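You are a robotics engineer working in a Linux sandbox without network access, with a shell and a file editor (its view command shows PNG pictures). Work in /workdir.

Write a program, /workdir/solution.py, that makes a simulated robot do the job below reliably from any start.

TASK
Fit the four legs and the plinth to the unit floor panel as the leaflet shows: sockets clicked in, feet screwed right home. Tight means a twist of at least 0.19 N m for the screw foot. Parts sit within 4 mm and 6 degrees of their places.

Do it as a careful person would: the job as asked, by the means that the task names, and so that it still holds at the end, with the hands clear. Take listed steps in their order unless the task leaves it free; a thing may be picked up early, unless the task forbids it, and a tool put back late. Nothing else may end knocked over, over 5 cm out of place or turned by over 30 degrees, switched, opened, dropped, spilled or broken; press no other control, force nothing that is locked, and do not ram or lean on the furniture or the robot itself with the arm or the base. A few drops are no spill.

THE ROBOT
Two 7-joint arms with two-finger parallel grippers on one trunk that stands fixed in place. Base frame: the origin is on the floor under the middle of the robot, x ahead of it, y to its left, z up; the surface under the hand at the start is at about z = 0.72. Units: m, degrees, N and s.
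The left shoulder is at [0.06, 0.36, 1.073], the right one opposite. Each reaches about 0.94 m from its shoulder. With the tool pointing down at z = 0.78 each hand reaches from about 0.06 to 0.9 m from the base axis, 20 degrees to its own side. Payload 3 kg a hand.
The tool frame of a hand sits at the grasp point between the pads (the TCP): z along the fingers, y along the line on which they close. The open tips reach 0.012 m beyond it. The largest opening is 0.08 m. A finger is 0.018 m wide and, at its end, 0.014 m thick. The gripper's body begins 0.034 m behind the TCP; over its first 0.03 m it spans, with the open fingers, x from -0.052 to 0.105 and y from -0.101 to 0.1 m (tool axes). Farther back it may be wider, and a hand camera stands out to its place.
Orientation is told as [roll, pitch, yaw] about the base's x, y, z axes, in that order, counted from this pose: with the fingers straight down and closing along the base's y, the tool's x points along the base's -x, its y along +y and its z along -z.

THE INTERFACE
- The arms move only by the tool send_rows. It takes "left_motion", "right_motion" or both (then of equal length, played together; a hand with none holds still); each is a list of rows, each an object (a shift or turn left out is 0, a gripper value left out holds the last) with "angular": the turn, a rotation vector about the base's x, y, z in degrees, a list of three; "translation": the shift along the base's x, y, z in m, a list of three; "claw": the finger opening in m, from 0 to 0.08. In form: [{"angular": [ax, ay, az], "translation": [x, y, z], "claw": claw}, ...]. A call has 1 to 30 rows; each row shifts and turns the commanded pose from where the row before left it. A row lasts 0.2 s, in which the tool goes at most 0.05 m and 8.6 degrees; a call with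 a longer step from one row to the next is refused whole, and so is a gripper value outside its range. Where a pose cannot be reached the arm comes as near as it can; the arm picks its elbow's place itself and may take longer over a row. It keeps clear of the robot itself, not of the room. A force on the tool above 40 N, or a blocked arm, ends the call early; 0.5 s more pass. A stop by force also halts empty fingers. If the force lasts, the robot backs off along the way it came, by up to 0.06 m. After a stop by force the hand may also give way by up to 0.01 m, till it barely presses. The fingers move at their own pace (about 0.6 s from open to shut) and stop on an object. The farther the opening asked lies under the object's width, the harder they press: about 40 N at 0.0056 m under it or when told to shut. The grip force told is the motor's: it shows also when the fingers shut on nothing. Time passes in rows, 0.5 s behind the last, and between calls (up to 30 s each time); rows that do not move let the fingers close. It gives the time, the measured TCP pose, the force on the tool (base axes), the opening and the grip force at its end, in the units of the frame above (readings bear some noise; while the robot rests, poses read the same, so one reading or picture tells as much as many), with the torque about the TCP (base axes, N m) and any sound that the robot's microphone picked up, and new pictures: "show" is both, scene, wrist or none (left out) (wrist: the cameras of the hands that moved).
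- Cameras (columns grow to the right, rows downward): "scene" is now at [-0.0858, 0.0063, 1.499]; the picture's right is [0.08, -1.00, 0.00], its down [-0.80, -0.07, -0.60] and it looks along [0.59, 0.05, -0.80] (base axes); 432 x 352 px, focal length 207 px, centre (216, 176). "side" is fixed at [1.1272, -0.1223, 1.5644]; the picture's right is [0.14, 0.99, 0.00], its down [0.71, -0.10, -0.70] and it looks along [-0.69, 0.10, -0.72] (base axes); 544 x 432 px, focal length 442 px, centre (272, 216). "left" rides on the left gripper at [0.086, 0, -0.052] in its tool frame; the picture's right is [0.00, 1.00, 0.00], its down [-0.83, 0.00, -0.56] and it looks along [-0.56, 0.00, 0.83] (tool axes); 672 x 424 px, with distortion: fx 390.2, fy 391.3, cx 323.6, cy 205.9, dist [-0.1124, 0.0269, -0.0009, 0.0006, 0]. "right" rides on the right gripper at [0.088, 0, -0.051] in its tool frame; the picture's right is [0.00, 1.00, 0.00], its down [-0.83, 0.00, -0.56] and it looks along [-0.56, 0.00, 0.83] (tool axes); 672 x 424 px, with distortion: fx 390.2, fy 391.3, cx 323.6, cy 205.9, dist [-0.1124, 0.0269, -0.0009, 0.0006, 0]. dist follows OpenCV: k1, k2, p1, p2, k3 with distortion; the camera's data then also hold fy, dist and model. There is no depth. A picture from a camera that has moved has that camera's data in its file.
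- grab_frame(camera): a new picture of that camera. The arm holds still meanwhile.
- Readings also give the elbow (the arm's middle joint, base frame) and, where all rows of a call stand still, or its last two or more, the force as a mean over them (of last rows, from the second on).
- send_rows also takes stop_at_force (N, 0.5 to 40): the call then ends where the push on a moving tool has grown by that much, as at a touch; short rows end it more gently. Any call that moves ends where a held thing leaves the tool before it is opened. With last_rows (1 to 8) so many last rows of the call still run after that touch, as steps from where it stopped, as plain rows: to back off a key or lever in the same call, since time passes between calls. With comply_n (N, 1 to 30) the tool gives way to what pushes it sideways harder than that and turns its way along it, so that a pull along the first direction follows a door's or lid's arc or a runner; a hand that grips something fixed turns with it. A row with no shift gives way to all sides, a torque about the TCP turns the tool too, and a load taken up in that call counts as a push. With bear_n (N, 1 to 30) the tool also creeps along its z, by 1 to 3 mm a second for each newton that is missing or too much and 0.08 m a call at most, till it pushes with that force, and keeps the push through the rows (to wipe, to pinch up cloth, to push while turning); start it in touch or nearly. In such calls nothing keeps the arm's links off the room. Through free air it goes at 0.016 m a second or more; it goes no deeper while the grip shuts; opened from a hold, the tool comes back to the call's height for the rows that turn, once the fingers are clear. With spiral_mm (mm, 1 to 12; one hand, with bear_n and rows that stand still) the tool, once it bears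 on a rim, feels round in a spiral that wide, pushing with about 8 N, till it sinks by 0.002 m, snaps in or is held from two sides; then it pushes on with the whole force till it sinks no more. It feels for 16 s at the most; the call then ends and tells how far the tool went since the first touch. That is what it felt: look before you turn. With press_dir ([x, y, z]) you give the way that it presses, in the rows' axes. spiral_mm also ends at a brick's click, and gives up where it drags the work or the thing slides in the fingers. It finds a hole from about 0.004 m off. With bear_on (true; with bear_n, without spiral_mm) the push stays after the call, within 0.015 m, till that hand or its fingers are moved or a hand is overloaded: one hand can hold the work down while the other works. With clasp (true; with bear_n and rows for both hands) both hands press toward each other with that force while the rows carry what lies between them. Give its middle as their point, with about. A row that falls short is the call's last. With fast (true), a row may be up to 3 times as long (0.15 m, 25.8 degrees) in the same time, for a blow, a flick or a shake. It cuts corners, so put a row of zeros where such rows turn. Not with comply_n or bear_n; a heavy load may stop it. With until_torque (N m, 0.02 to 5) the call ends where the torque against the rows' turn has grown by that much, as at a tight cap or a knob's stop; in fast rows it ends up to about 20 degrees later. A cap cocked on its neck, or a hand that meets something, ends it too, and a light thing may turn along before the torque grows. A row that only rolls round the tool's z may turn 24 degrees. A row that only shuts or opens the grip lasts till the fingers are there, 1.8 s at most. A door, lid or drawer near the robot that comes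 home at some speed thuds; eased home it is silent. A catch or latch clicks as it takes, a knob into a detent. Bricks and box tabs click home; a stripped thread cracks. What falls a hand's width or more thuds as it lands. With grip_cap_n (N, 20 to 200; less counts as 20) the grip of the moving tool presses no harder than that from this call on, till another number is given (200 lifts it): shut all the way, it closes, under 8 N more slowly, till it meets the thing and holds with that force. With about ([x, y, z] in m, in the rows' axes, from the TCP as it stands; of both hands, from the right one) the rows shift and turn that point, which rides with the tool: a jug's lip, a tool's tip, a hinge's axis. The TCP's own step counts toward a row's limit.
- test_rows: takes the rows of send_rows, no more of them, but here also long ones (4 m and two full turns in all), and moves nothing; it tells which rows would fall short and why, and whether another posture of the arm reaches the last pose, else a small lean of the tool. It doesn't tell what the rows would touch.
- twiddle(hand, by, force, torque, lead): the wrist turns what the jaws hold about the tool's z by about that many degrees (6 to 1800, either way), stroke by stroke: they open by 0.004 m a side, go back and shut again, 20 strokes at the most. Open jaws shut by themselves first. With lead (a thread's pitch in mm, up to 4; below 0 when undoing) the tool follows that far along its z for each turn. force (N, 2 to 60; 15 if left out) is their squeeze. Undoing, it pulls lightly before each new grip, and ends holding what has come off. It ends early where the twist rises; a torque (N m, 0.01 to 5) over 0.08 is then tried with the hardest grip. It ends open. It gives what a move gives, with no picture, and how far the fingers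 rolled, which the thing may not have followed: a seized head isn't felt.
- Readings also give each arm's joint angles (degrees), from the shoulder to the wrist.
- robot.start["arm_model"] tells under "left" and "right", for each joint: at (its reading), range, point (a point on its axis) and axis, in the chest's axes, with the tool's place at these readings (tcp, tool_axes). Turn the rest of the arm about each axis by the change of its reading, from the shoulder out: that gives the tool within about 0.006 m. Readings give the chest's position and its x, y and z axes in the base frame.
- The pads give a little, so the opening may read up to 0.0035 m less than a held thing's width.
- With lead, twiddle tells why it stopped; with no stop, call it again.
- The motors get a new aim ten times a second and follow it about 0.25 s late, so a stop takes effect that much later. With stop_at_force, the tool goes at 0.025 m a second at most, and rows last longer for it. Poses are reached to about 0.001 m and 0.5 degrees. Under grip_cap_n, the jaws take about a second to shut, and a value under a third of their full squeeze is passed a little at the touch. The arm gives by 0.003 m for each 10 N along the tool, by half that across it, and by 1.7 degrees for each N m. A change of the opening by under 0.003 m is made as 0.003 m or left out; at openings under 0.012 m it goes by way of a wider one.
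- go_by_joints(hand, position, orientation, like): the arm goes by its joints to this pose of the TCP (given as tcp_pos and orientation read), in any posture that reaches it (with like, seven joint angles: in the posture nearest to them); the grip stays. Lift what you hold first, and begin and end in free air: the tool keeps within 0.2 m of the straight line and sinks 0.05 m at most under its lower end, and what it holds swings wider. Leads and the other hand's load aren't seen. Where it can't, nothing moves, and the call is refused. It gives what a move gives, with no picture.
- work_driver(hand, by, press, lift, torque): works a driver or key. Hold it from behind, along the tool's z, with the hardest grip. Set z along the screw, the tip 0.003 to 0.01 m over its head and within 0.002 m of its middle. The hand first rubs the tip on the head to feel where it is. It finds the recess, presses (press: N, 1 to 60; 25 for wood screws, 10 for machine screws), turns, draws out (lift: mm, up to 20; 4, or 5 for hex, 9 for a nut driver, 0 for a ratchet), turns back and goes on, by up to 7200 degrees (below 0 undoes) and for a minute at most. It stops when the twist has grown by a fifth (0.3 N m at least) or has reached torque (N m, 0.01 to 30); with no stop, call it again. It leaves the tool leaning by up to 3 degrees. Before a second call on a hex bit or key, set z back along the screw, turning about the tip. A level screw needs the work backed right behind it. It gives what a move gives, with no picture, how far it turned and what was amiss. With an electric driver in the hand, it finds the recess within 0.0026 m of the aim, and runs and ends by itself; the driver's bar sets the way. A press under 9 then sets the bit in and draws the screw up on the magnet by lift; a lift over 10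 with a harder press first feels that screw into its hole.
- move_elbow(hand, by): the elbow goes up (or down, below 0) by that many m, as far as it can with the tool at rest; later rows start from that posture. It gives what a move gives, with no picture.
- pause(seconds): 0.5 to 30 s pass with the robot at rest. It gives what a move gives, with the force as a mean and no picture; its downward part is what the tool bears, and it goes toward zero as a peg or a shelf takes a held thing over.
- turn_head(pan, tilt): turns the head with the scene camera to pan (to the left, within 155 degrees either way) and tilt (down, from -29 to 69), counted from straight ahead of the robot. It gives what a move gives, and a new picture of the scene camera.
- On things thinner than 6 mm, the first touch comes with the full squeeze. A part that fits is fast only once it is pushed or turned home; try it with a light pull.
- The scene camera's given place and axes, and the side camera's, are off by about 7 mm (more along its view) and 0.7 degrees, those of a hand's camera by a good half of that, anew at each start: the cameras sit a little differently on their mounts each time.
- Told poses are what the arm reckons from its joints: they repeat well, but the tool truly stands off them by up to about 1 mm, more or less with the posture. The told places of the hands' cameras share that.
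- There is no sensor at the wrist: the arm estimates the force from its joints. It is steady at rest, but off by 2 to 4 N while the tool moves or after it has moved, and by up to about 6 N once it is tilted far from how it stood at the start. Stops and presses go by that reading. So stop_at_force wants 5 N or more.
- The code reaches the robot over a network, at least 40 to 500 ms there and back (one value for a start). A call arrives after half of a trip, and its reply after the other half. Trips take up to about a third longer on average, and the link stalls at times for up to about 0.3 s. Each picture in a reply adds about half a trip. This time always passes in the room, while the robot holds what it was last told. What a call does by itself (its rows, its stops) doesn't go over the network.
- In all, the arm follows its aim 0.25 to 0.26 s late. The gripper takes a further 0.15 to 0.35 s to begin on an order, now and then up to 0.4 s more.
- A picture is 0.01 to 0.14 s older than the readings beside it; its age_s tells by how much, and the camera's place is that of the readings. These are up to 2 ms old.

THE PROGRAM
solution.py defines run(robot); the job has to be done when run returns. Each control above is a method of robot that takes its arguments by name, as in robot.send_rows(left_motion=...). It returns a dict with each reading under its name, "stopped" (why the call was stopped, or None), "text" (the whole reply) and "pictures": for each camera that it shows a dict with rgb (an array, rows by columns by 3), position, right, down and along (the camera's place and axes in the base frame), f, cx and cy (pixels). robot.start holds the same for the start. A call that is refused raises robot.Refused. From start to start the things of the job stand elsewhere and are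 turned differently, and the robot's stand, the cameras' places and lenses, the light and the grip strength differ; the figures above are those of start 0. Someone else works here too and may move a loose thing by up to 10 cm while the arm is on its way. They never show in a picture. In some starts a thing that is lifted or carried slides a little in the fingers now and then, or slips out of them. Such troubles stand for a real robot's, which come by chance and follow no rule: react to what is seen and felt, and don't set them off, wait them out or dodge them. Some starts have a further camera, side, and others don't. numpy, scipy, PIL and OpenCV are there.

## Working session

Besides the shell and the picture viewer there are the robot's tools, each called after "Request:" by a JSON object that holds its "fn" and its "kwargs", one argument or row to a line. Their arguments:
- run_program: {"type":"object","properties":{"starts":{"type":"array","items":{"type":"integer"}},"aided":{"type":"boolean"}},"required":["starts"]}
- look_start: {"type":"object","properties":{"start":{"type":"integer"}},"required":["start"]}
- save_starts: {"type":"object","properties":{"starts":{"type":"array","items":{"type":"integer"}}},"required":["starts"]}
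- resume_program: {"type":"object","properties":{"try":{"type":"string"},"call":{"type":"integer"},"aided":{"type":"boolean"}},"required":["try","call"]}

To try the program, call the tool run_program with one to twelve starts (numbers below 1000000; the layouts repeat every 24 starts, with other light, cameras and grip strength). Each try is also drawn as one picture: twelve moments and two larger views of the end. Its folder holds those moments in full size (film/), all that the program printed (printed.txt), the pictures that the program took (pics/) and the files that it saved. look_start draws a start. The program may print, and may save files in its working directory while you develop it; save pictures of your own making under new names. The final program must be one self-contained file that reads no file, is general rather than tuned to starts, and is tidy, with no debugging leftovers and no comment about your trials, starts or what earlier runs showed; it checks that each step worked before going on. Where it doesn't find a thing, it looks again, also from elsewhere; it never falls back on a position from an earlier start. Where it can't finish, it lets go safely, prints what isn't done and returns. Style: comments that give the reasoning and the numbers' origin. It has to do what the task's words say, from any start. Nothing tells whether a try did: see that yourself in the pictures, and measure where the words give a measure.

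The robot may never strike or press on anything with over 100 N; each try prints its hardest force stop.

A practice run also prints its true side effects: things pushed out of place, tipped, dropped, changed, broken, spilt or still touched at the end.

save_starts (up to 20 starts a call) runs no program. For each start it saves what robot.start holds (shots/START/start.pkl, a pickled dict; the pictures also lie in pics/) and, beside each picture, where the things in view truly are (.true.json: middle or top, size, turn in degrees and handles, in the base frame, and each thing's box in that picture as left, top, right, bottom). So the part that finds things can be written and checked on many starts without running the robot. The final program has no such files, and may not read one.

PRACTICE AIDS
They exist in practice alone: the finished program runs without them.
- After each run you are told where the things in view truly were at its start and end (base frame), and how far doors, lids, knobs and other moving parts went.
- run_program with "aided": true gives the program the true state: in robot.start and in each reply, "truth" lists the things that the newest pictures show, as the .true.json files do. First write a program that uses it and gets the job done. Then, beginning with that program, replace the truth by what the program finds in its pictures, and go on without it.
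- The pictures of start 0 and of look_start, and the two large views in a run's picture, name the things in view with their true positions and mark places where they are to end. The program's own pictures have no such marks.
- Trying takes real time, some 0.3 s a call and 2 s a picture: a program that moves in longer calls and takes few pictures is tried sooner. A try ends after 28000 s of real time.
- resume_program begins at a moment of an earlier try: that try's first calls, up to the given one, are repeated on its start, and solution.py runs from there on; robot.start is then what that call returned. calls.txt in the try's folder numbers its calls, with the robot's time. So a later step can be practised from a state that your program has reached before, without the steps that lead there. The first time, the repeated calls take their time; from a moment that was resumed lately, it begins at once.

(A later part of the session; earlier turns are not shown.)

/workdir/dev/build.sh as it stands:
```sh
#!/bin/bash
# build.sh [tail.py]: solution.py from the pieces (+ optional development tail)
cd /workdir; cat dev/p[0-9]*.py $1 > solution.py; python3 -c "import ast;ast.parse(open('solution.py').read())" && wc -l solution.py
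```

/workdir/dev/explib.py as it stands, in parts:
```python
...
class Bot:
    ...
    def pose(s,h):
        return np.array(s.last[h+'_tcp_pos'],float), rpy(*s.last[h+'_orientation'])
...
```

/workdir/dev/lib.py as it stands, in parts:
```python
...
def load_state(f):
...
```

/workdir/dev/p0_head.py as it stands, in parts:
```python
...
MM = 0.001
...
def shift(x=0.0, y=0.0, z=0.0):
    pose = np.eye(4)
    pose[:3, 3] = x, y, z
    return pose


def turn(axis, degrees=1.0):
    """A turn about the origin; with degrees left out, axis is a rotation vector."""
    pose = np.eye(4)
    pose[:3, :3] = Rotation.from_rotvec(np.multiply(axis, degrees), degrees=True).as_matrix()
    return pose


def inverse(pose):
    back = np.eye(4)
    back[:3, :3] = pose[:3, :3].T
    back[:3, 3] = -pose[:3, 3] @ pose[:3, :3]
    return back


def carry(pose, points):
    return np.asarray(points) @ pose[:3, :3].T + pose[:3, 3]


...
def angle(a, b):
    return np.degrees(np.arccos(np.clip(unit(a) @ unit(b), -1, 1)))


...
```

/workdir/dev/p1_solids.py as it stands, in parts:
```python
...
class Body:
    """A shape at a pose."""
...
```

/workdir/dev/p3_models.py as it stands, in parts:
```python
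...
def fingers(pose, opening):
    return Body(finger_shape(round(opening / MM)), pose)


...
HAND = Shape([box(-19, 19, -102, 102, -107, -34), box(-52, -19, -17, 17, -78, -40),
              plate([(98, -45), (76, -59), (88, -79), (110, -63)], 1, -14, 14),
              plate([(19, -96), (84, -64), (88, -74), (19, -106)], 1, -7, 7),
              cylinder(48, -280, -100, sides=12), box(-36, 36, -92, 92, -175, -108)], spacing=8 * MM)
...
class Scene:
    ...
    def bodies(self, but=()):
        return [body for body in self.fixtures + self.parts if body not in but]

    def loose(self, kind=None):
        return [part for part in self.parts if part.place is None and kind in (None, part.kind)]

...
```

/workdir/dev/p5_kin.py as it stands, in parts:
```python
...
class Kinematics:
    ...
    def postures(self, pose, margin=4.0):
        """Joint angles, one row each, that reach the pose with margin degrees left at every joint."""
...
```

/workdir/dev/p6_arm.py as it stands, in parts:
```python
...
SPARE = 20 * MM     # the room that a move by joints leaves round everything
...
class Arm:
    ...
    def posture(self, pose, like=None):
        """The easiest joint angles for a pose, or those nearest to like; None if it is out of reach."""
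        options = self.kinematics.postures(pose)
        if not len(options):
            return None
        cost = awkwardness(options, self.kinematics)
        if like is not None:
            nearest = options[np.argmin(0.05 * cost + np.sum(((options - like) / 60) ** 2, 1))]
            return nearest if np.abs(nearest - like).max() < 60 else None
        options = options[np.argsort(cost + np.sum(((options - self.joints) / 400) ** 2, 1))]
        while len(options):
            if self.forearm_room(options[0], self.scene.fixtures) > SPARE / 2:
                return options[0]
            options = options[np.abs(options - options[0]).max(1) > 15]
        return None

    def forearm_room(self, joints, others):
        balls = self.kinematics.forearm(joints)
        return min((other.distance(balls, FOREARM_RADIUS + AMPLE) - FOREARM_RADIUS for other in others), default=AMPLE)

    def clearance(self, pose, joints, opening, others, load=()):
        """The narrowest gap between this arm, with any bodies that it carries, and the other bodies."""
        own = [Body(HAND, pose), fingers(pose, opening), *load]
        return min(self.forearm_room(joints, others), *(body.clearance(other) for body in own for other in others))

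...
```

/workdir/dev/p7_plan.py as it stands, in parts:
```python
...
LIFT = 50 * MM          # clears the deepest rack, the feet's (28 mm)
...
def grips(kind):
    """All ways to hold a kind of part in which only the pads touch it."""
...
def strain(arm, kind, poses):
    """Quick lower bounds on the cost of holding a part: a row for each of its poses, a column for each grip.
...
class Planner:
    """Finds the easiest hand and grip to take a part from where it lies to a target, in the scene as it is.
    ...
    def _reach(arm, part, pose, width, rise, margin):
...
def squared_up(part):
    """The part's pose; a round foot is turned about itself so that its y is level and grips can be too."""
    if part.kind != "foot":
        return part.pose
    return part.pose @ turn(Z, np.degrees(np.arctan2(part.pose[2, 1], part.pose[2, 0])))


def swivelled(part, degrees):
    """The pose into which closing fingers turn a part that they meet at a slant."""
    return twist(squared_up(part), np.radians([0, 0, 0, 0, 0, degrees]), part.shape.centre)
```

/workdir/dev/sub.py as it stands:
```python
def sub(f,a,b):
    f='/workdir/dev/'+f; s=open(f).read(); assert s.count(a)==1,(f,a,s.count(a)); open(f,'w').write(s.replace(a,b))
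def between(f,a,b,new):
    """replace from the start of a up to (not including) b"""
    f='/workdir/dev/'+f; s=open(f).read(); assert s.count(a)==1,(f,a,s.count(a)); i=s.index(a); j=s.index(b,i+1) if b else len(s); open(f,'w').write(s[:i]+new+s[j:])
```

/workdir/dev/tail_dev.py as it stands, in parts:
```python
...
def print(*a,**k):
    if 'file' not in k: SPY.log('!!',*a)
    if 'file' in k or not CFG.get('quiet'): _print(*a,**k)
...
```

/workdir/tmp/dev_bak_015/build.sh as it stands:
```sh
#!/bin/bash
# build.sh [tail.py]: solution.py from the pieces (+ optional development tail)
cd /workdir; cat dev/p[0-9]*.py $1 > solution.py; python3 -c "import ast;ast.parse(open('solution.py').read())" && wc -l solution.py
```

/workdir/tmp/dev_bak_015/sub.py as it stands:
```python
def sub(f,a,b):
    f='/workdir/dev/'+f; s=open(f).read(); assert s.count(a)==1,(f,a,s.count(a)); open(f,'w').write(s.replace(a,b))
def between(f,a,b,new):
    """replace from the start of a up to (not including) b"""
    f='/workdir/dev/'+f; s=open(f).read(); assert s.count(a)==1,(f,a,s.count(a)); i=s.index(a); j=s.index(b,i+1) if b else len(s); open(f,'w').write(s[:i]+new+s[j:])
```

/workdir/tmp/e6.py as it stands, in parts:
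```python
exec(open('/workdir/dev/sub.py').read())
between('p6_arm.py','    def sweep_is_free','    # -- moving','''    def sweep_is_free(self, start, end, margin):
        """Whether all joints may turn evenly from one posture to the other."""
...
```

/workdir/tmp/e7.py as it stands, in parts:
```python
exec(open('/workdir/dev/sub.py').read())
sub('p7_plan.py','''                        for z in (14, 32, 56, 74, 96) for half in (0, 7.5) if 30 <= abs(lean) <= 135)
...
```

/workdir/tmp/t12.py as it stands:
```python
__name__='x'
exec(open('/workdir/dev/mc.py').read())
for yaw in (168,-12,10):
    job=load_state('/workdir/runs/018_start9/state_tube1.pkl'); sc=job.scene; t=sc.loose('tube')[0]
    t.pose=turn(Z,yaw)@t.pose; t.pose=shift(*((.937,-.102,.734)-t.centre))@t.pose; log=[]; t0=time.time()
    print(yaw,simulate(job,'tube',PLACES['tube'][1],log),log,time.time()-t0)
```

```bash
cd /workdir; python3 - <<'E'
exec(open('/workdir/dev/sub.py').read())
sub('p6_arm.py',"if self.forearm_room(options[0], self.scene.fixtures) > SPARE / 2:","if self.forearm_room(options[0], self.scene.bodies([self.load])) > SPARE / 2:")
E
timeout 500 python3 tmp/t12.py; cat dev/p1_solids.py
```

```text
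168 noplan [] 25.423093557357788
-12 noplan [] 17.07704520225525
10 noplan [] 16.173759698867798
# ----------------------------------------------------------------- solids

class Solid:
    """A convex solid through a stack of matching outlines, which are given in mm."""

    def __init__(self, *outlines):
        self.rings = np.array(outlines) * MM
        self.corners = np.vstack(self.rings)
        lower, upper = self.rings[:-1], self.rings[1:]
        sides = np.cross(np.roll(lower, -1, 1) - lower, upper - lower)
        ends = [np.broadcast_to(np.cross(ring[1] - ring[0], ring[2] - ring[0]), (1, *ring.shape))
                for ring in self.rings[[0, -1]]]
        # Row k holds the normals of the faces under outline k; the first and last rows are the ends.
        faces = unit(np.concatenate([ends[0], sides, ends[1]]))
        on_face = np.concatenate([self.rings[:1], self.rings])
        self.faces = faces * np.sign(np.sum(faces * (on_face - self.corners.mean(0)), -1, keepdims=True))
        distinct = slice(len(lower[0]) - 1, 1 - len(lower[0]))
        self.normals = np.vstack(self.faces)[distinct]
        self.offsets = np.sum(self.normals * np.vstack(on_face)[distinct], 1)

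    def distance(self, points):
        """A lower bound of each point's distance from the solid; negative inside."""
        return (points @ self.normals.T - self.offsets).max(-1)

    def hides(self, points, eye):
        """Whether the solid stands between each point and the eye."""
        height = points @ self.normals.T - self.offsets
        rate = (eye - points) @ self.normals.T
        crossing = -height / np.where(np.abs(rate) < 1e-12, 1e-12, rate)
        enters = np.where(rate < 0, crossing, 0).max(1)
        leaves = np.where(rate >= 0, crossing, 1).min(1)
        return (leaves - enters) * np.linalg.norm(eye - points, axis=1) > 0.3 * MM

    def edges(self):
        """Each edge as (start, end, one face's normal, the other's)."""
        for k, ring in enumerate(self.rings):
            for i, corner in enumerate(ring):
                yield ring[i - 1], corner, self.faces[k, i - 1], self.faces[k + 1, i - 1]
                if k:
                    yield self.rings[k - 1, i], corner, self.faces[k, i - 1], self.faces[k, i]


def box(x0, x1, y0, y1, z0, z1, chamfer=0.0):
    """A box; a chamfer is cut along the edges of its top and bottom."""
    layers = [(z0, chamfer), (z0 + chamfer, 0), (z1 - chamfer, 0), (z1, chamfer)] if chamfer else [(z0, 0), (z1, 0)]
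    return Solid(*([(x0 + c, y0 + c, z), (x1 - c, y0 + c, z), (x1 - c, y1 - c, z), (x0 + c, y1 - c, z)]
                   for z, c in layers))


def circle(radius, z, x=0.0, y=0.0, sides=24):
    around = np.arange(sides) * 2 * np.pi / sides
    return np.c_[x + radius * np.cos(around), y + radius * np.sin(around), np.full(sides, z)]


def turned(profile, x=0.0, y=0.0, sides=24):
    """A round solid from rows of (radius, z)."""
    return Solid(*(circle(radius, z, x, y, sides) for radius, z in profile))


def cylinder(radius, z0, z1, **options):
    return turned([(radius, z0), (radius, z1)], **options)


def collar(outer, inner, z0, z1):
    """A square ring as four walls; outer and inner are half widths."""
    return [box(-outer, outer, inner, outer, z0, z1), box(-outer, outer, -outer, -inner, z0, z1),
            box(inner, outer, -outer, outer, z0, z1), box(-outer, -inner, -outer, outer, z0, z1)]


def plate(outline, axis, low, high):
    """An outline, drawn in the two other axes, drawn out along the given one."""
    return Solid(np.insert(np.array(outline, float), axis, low, 1),
                 np.insert(np.array(outline, float), axis, high, 1))


class Shape:
    """A union of solids, with points along its edges for fitting to pictures.

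    bores are (radius, z, x, y) of round holes that open upward: only their rims are modelled.
    """

    def __init__(self, solids, bores=(), spacing=2.5 * MM):
        self.solids = solids
        self.corners = np.vstack([solid.corners for solid in solids])
        self.low, self.high = self.corners.min(0), self.corners.max(0)
        self.centre = (self.low + self.high) / 2
        self.radius = np.linalg.norm(self.corners - self.centre, axis=1).max()
        rows = []
        for start, end, one, other in itertools.chain(*(solid.edges() for solid in solids)):
            count = max(1, round(np.linalg.norm(end - start) / spacing))
            rows += [(start + (end - start) * (k + 0.5) / count, unit(end - start), one, other)
                     for k in range(count)]
        rows = np.array(rows)
        rows = rows[self._on_true_edge(rows)]
        # The facets that stand for a round face (under 40 degrees) show only as its outline.
        sharp = np.sum(rows[:, 2] * rows[:, 3], 1) < np.cos(np.radians(40))
        rims = [(point * MM, np.cross(Z, unit(point - (x, y, z))), Z, Z)
                for radius, z, x, y in bores for point in circle(radius, z, x, y)]
        rows = np.concatenate([rows, np.reshape(rims, (-1, 4, 3))])
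        self.points, self.tangents, self.one, self.other = rows.transpose(1, 0, 2)
        self.sharp = np.r_[sharp, np.ones(len(rims), bool)]

    def _on_true_edge(self, rows):
        """Drops seams between solids: around those, half or all of a small circle is filled."""
        around = np.radians(np.arange(3.75, 360, 7.5))[:, None, None]
        probes = rows[:, 0] + 0.2 * MM * (np.cos(around) * rows[:, 2]
                                          + np.sin(around) * np.cross(rows[:, 1], rows[:, 2]))
        filled = (self.distance(probes) < 0).mean(0)
        return (filled != 0.5) & (filled < 1)

    def distance(self, points):
        return np.min([solid.distance(points) for solid in self.solids], 0)

    def hides(self, points, eye):
        hidden = np.zeros(len(points), bool)
        for solid in self.solids:
            hidden |= solid.hides(points, eye)
        return hidden

    def facing(self, eye):
        """Of each edge point, how many of its two faces are turned toward the eye."""
        sight = eye - self.points
        return (np.sum(sight * self.one, 1) > 0).astype(int) + (np.sum(sight * self.other, 1) > 0)

    def filling(self):
        """Points spread through the shape, a millimetre or more under its skin."""
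        points = np.random.default_rng(0).uniform(self.low, self.high, (3000, 3))
        return points[self.distance(points) < -MM][:120]

    def outlines(self):
        """For each of the DIRECTIONS, 48 points spread along the silhouette, and the way outward there."""
        points, outward = [], []
        for direction in DIRECTIONS:
            eye = self.centre + 8 * self.radius * direction
            rim = np.flatnonzero(self.facing(eye) == 1)
            across = np.cross(self.tangents[rim], direction)
            across *= np.sign(np.sum(across * (self.one + self.other)[rim], 1))[:, None]
            beside = self.points[rim] + 0.7 * MM * unit(across)
            length = np.cumsum(np.linalg.norm(across, axis=1) * ~self.hides(2 * beside - eye, eye))
            chosen = np.searchsorted(length, (np.arange(48) + 0.5) / 48 * length[-1])
            points.append(self.points[rim[chosen]])
            outward.append(unit(across[chosen]))
        return np.array(points), np.array(outward)


def spiral_directions(count):
    """Directions spread evenly over the sphere, each a golden angle on from the last."""
    z = np.linspace(-1, 1, 2 * count + 1)[1::2]
    around = np.arange(count) * np.pi * (3 - np.sqrt(5))
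    return np.c_[np.sqrt(1 - z * z) * np.cos(around), np.sqrt(1 - z * z) * np.sin(around), z]


DIRECTIONS = spiral_directions(300)
AMPLE = 30 * MM     # gaps wider than this need not be measured


class Body:
    """A shape at a pose."""

    def __init__(self, shape, pose):
        self.shape, self.pose = shape, pose

    @property
    def centre(self):
        return carry(self.pose, self.shape.centre)

    def distance(self, points, limit=AMPLE):
        """A lower bound of the nearest point's distance, up to the limit."""
        local = carry(inverse(self.pose), points)
        near = local[np.all((local > self.shape.low - limit) & (local < self.shape.high + limit), 1)]
        return min(limit, self.shape.distance(near).min()) if len(near) else limit

    def clearance(self, other):
        """The gap to another body: from this one's edges to its faces, and from its corners to this one's."""
        if np.linalg.norm(self.centre - other.centre) > self.shape.radius + other.shape.radius + AMPLE:
            return AMPLE
        return min(other.distance(carry(self.pose, self.shape.points)),
                   self.distance(carry(other.pose, other.shape.corners)))

    def hides(self, points, eye):
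        hidden = np.zeros(len(points), bool)
        aside = np.linalg.norm(np.cross(unit(points - eye), self.centre - eye), axis=1)
        near = aside < self.shape.radius
        if near.any():
            back = inverse(self.pose)
            hidden[near] = self.shape.hides(carry(back, points[near]), carry(back, eye))
        return hidden
```

```bash
cd /workdir; cat > tmp/t13.py <<'E'
__name__='x'
exec(open('/workdir/dev/mc.py').read())
job=load_state('/workdir/runs/018_start9/state_tube1.pkl'); sc=job.scene; t=sc.loose('tube')[0]
t.pose=turn(Z,168)@t.pose; t.pose=shift(*((.937,-.102,.734)-t.centre))@t.pose
print('bench',sc.bench[:3,3],'local',carry(inverse(sc.bench),t.centre),'axis',t.pose[:3,2])
src=squared_up(t)
for arm in sc.arms:
  for sl in (0,-25,-12,12,25):
    src=swivelled(t,sl)
    s=strain(arm,'tube',[src])[0]
    for g in np.flatnonzero(np.isfinite(s)):
        G=grips('tube')[g]; pose=src@G.pose
        n=len(arm.kinematics.postures(pose)); q=arm.posture(pose)
        if n:
            others=sc.bodies([t])
            hand=min((b.clearance(o),getattr(o,'kind','jig')) for b in (Body(HAND,pose),fingers(pose,G.width+.01)) for o in others)
            fr=max(arm.forearm_room(j,others) for j in arm.kinematics.postures(pose))
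            r=Planner._reach(arm,t,pose,G.width,LIFT,-MM)
            print(arm.hand,sl,g,'tilt %.0f'%angle(pose[:3,2],-Z),n,q is not None,'hand %.1f %s'%(hand[0]*1000,hand[1]),'fore %.1f'%(fr*1000),r is not None)
E
python3 tmp/t13.py | head -60
```

```text
bench [0.62 0.19 0.75] local [ 0.31 -0.29 -0.02] axis [-0.91 -0.41 -0.01]
right 0 1151 tilt 30 6 False hand 3.7 jig fore -0.1 False
right 0 1152 tilt 38 8 False hand -3.3 jig fore -8.4 False
right 0 1153 tilt 38 10 False hand -0.1 jig fore -5.4 False
right 0 1154 tilt 38 11 False hand 3.0 jig fore -7.2 False
right 0 1235 tilt 33 11 False hand -9.2 jig fore 2.1 False
right 0 1236 tilt 33 14 True hand -5.9 jig fore 14.6 False
right 0 1237 tilt 33 17 True hand -2.5 jig fore 18.0 False
right 0 1242 tilt 41 14 False hand -14.6 jig fore 6.5 False
right 0 1243 tilt 41 18 False hand -11.6 jig fore 9.5 False
right 0 1327 tilt 48 2 False hand -15.8 plinth fore -47.4 False
right 0 1329 tilt 45 7 False hand -0.2 jig fore -26.0 False
right 0 1330 tilt 45 9 False hand 2.6 jig fore -20.7 False
right 0 1332 tilt 47 13 False hand -6.3 jig fore -32.8 False
right 0 1333 tilt 47 17 False hand -3.6 jig fore -29.7 False
right 0 1382 tilt 45 9 False hand -3.1 jig fore -26.4 False
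right 0 1383 tilt 45 11 False hand -0.3 jig fore -23.6 False
right 0 1384 tilt 45 13 False hand 1.4 plinth fore -20.8 False
right 0 1385 tilt 53 5 False hand -12.5 foot fore -53.8 False
right 0 1386 tilt 53 10 False hand -12.5 foot fore -51.3 False
right 0 1387 tilt 53 17 False hand -12.5 foot fore 0.1 False
right 0 1433 tilt 48 3 False hand -16.2 plinth fore -51.3 False
right 0 1434 tilt 48 5 False hand -16.2 plinth fore -46.6 False
right 0 1435 tilt 48 6 False hand -16.2 plinth fore -42.1 False
right 0 1437 tilt 47 18 False hand -9.2 jig fore -35.2 False
right 0 1438 tilt 47 19 False hand -6.4 jig fore -32.5 False
right 0 1439 tilt 47 20 False hand -3.7 jig fore -29.7 False
right 0 1511 tilt 62 2 False hand -23.3 foot fore -1.2 False
right 0 1565 tilt 60 2 False hand -30.0 foot fore 5.6 False
right 0 1985 tilt 38 12 False hand -12.5 jig fore 3.8 False
right 0 1986 tilt 38 15 False hand -9.3 jig fore 8.6 False
right 0 1987 tilt 38 17 True hand -6.2 jig fore 13.6 False
right 0 2224 tilt 30 6 False hand -4.6 jig fore 0.0 False
right 0 2315 tilt 33 9 False hand -9.2 jig fore 2.2 False
right 0 2316 tilt 33 14 True hand -6.5 jig fore 14.6 False
right 0 2317 tilt 33 17 True hand -6.8 jig fore 18.0 False
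right 0 2322 tilt 41 14 False hand -14.6 jig fore 6.5 False
right 0 2323 tilt 41 18 False hand -11.6 jig fore 9.5 False
right -25 1152 tilt 38 4 False hand -11.6 leaflet fore -5.6 False
right -25 1153 tilt 38 15 False hand -8.0 leaflet fore 2.0 False
right -25 1154 tilt 38 20 False hand -4.9 leaflet fore 5.2 False
right -25 1229 tilt 34 11 True hand -10.4 jig fore 12.2 False
right -25 1230 tilt 34 13 True hand -7.1 jig fore 16.7 False
right -25 1231 tilt 34 16 True hand -3.8 jig fore 21.4 False
right -25 1326 tilt 48 10 False hand -7.5 jig fore -36.9 False
right -25 1327 tilt 48 20 False hand -4.8 jig fore -24.1 False
right -25 1329 tilt 45 6 False hand -10.9 leaflet fore -17.8 False
right -25 1330 tilt 45 18 False hand -7.5 leaflet fore -15.0 False
right -25 1382 tilt 45 17 False hand -7.7 leaflet fore -18.7 False
right -25 1383 tilt 45 23 False hand -4.5 leaflet fore -15.9 False
right -25 1384 tilt 45 29 False hand -0.7 leaflet fore -14.2 False
right -25 1385 tilt 53 20 False hand -12.8 foot fore -38.4 False
right -25 1386 tilt 53 31 False hand -12.7 foot fore -35.9 False
right -25 1387 tilt 53 38 False hand -10.3 foot fore -33.5 False
right -25 1433 tilt 48 24 False hand -12.6 foot fore -20.2 False
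right -25 1434 tilt 48 29 False hand -12.6 foot fore -11.5 False
right -25 1435 tilt 48 30 False hand -12.6 foot fore -8.4 False
right -25 1437 tilt 47 12 False hand -16.3 leaflet fore -8.2 False
right -25 1438 tilt 47 18 False hand -12.5 leaflet fore -8.2 False
right -25 1439 tilt 47 22 False hand -8.7 leaflet fore -7.6 FalseException ignored on flushing sys.stdout:
BrokenPipeError: [Errno 32] Broken pipe
```

```bash
cd /workdir; python3 - <<'E'
exec(open('/workdir/dev/sub.py').read())
sub('p6_arm.py','''        while len(options):
            if self.forearm_room(options[0], self.scene.bodies([self.load])) > SPARE / 2:
                return options[0]
            options = options[np.abs(options - options[0]).max(1) > 15]
        return None
''','''        # The first one that leaves the forearm enough room; failing that, the one that leaves it most.
        best, most = None, -np.inf
        while len(options) and most < SPARE / 2:
            room = self.forearm_room(options[0], self.scene.bodies([self.load]))
            if room > most:
                best, most = options[0], room
            options = options[np.abs(options - options[0]).max(1) > 10]
        return best
''')
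E
timeout 200 python3 tmp/t12.py; (timeout 550 python3 dev/mc.py full 0 > tmp/f0.txt &) ; timeout 350 python3 dev/mc.py full 1; cat tmp/f0.txt
```

```text
168 noplan [] 22.123958349227905
-12 noplan [] 17.157910585403442
10 noplan [] 16.59071373939514
10 vc 21s
19 14s
1 vc 17s
12 vt vf 46s
2 vt 32s
4 vf 21s
7 vs vt 38s
9 vt 20s
0 18s
14 15s
6 11s
11 18s
13 vs vc 20s
3 14s
5 vs 15s
8 vs vt 36s
```

```bash
cd /workdir; dev/build.sh dev/tail_dev.py; df -h . | tail -1; du -sh runs
```

```text
1985 solution.py
/dev/vda        252G  4.8G   77G   6% /
3.4G	runs
```

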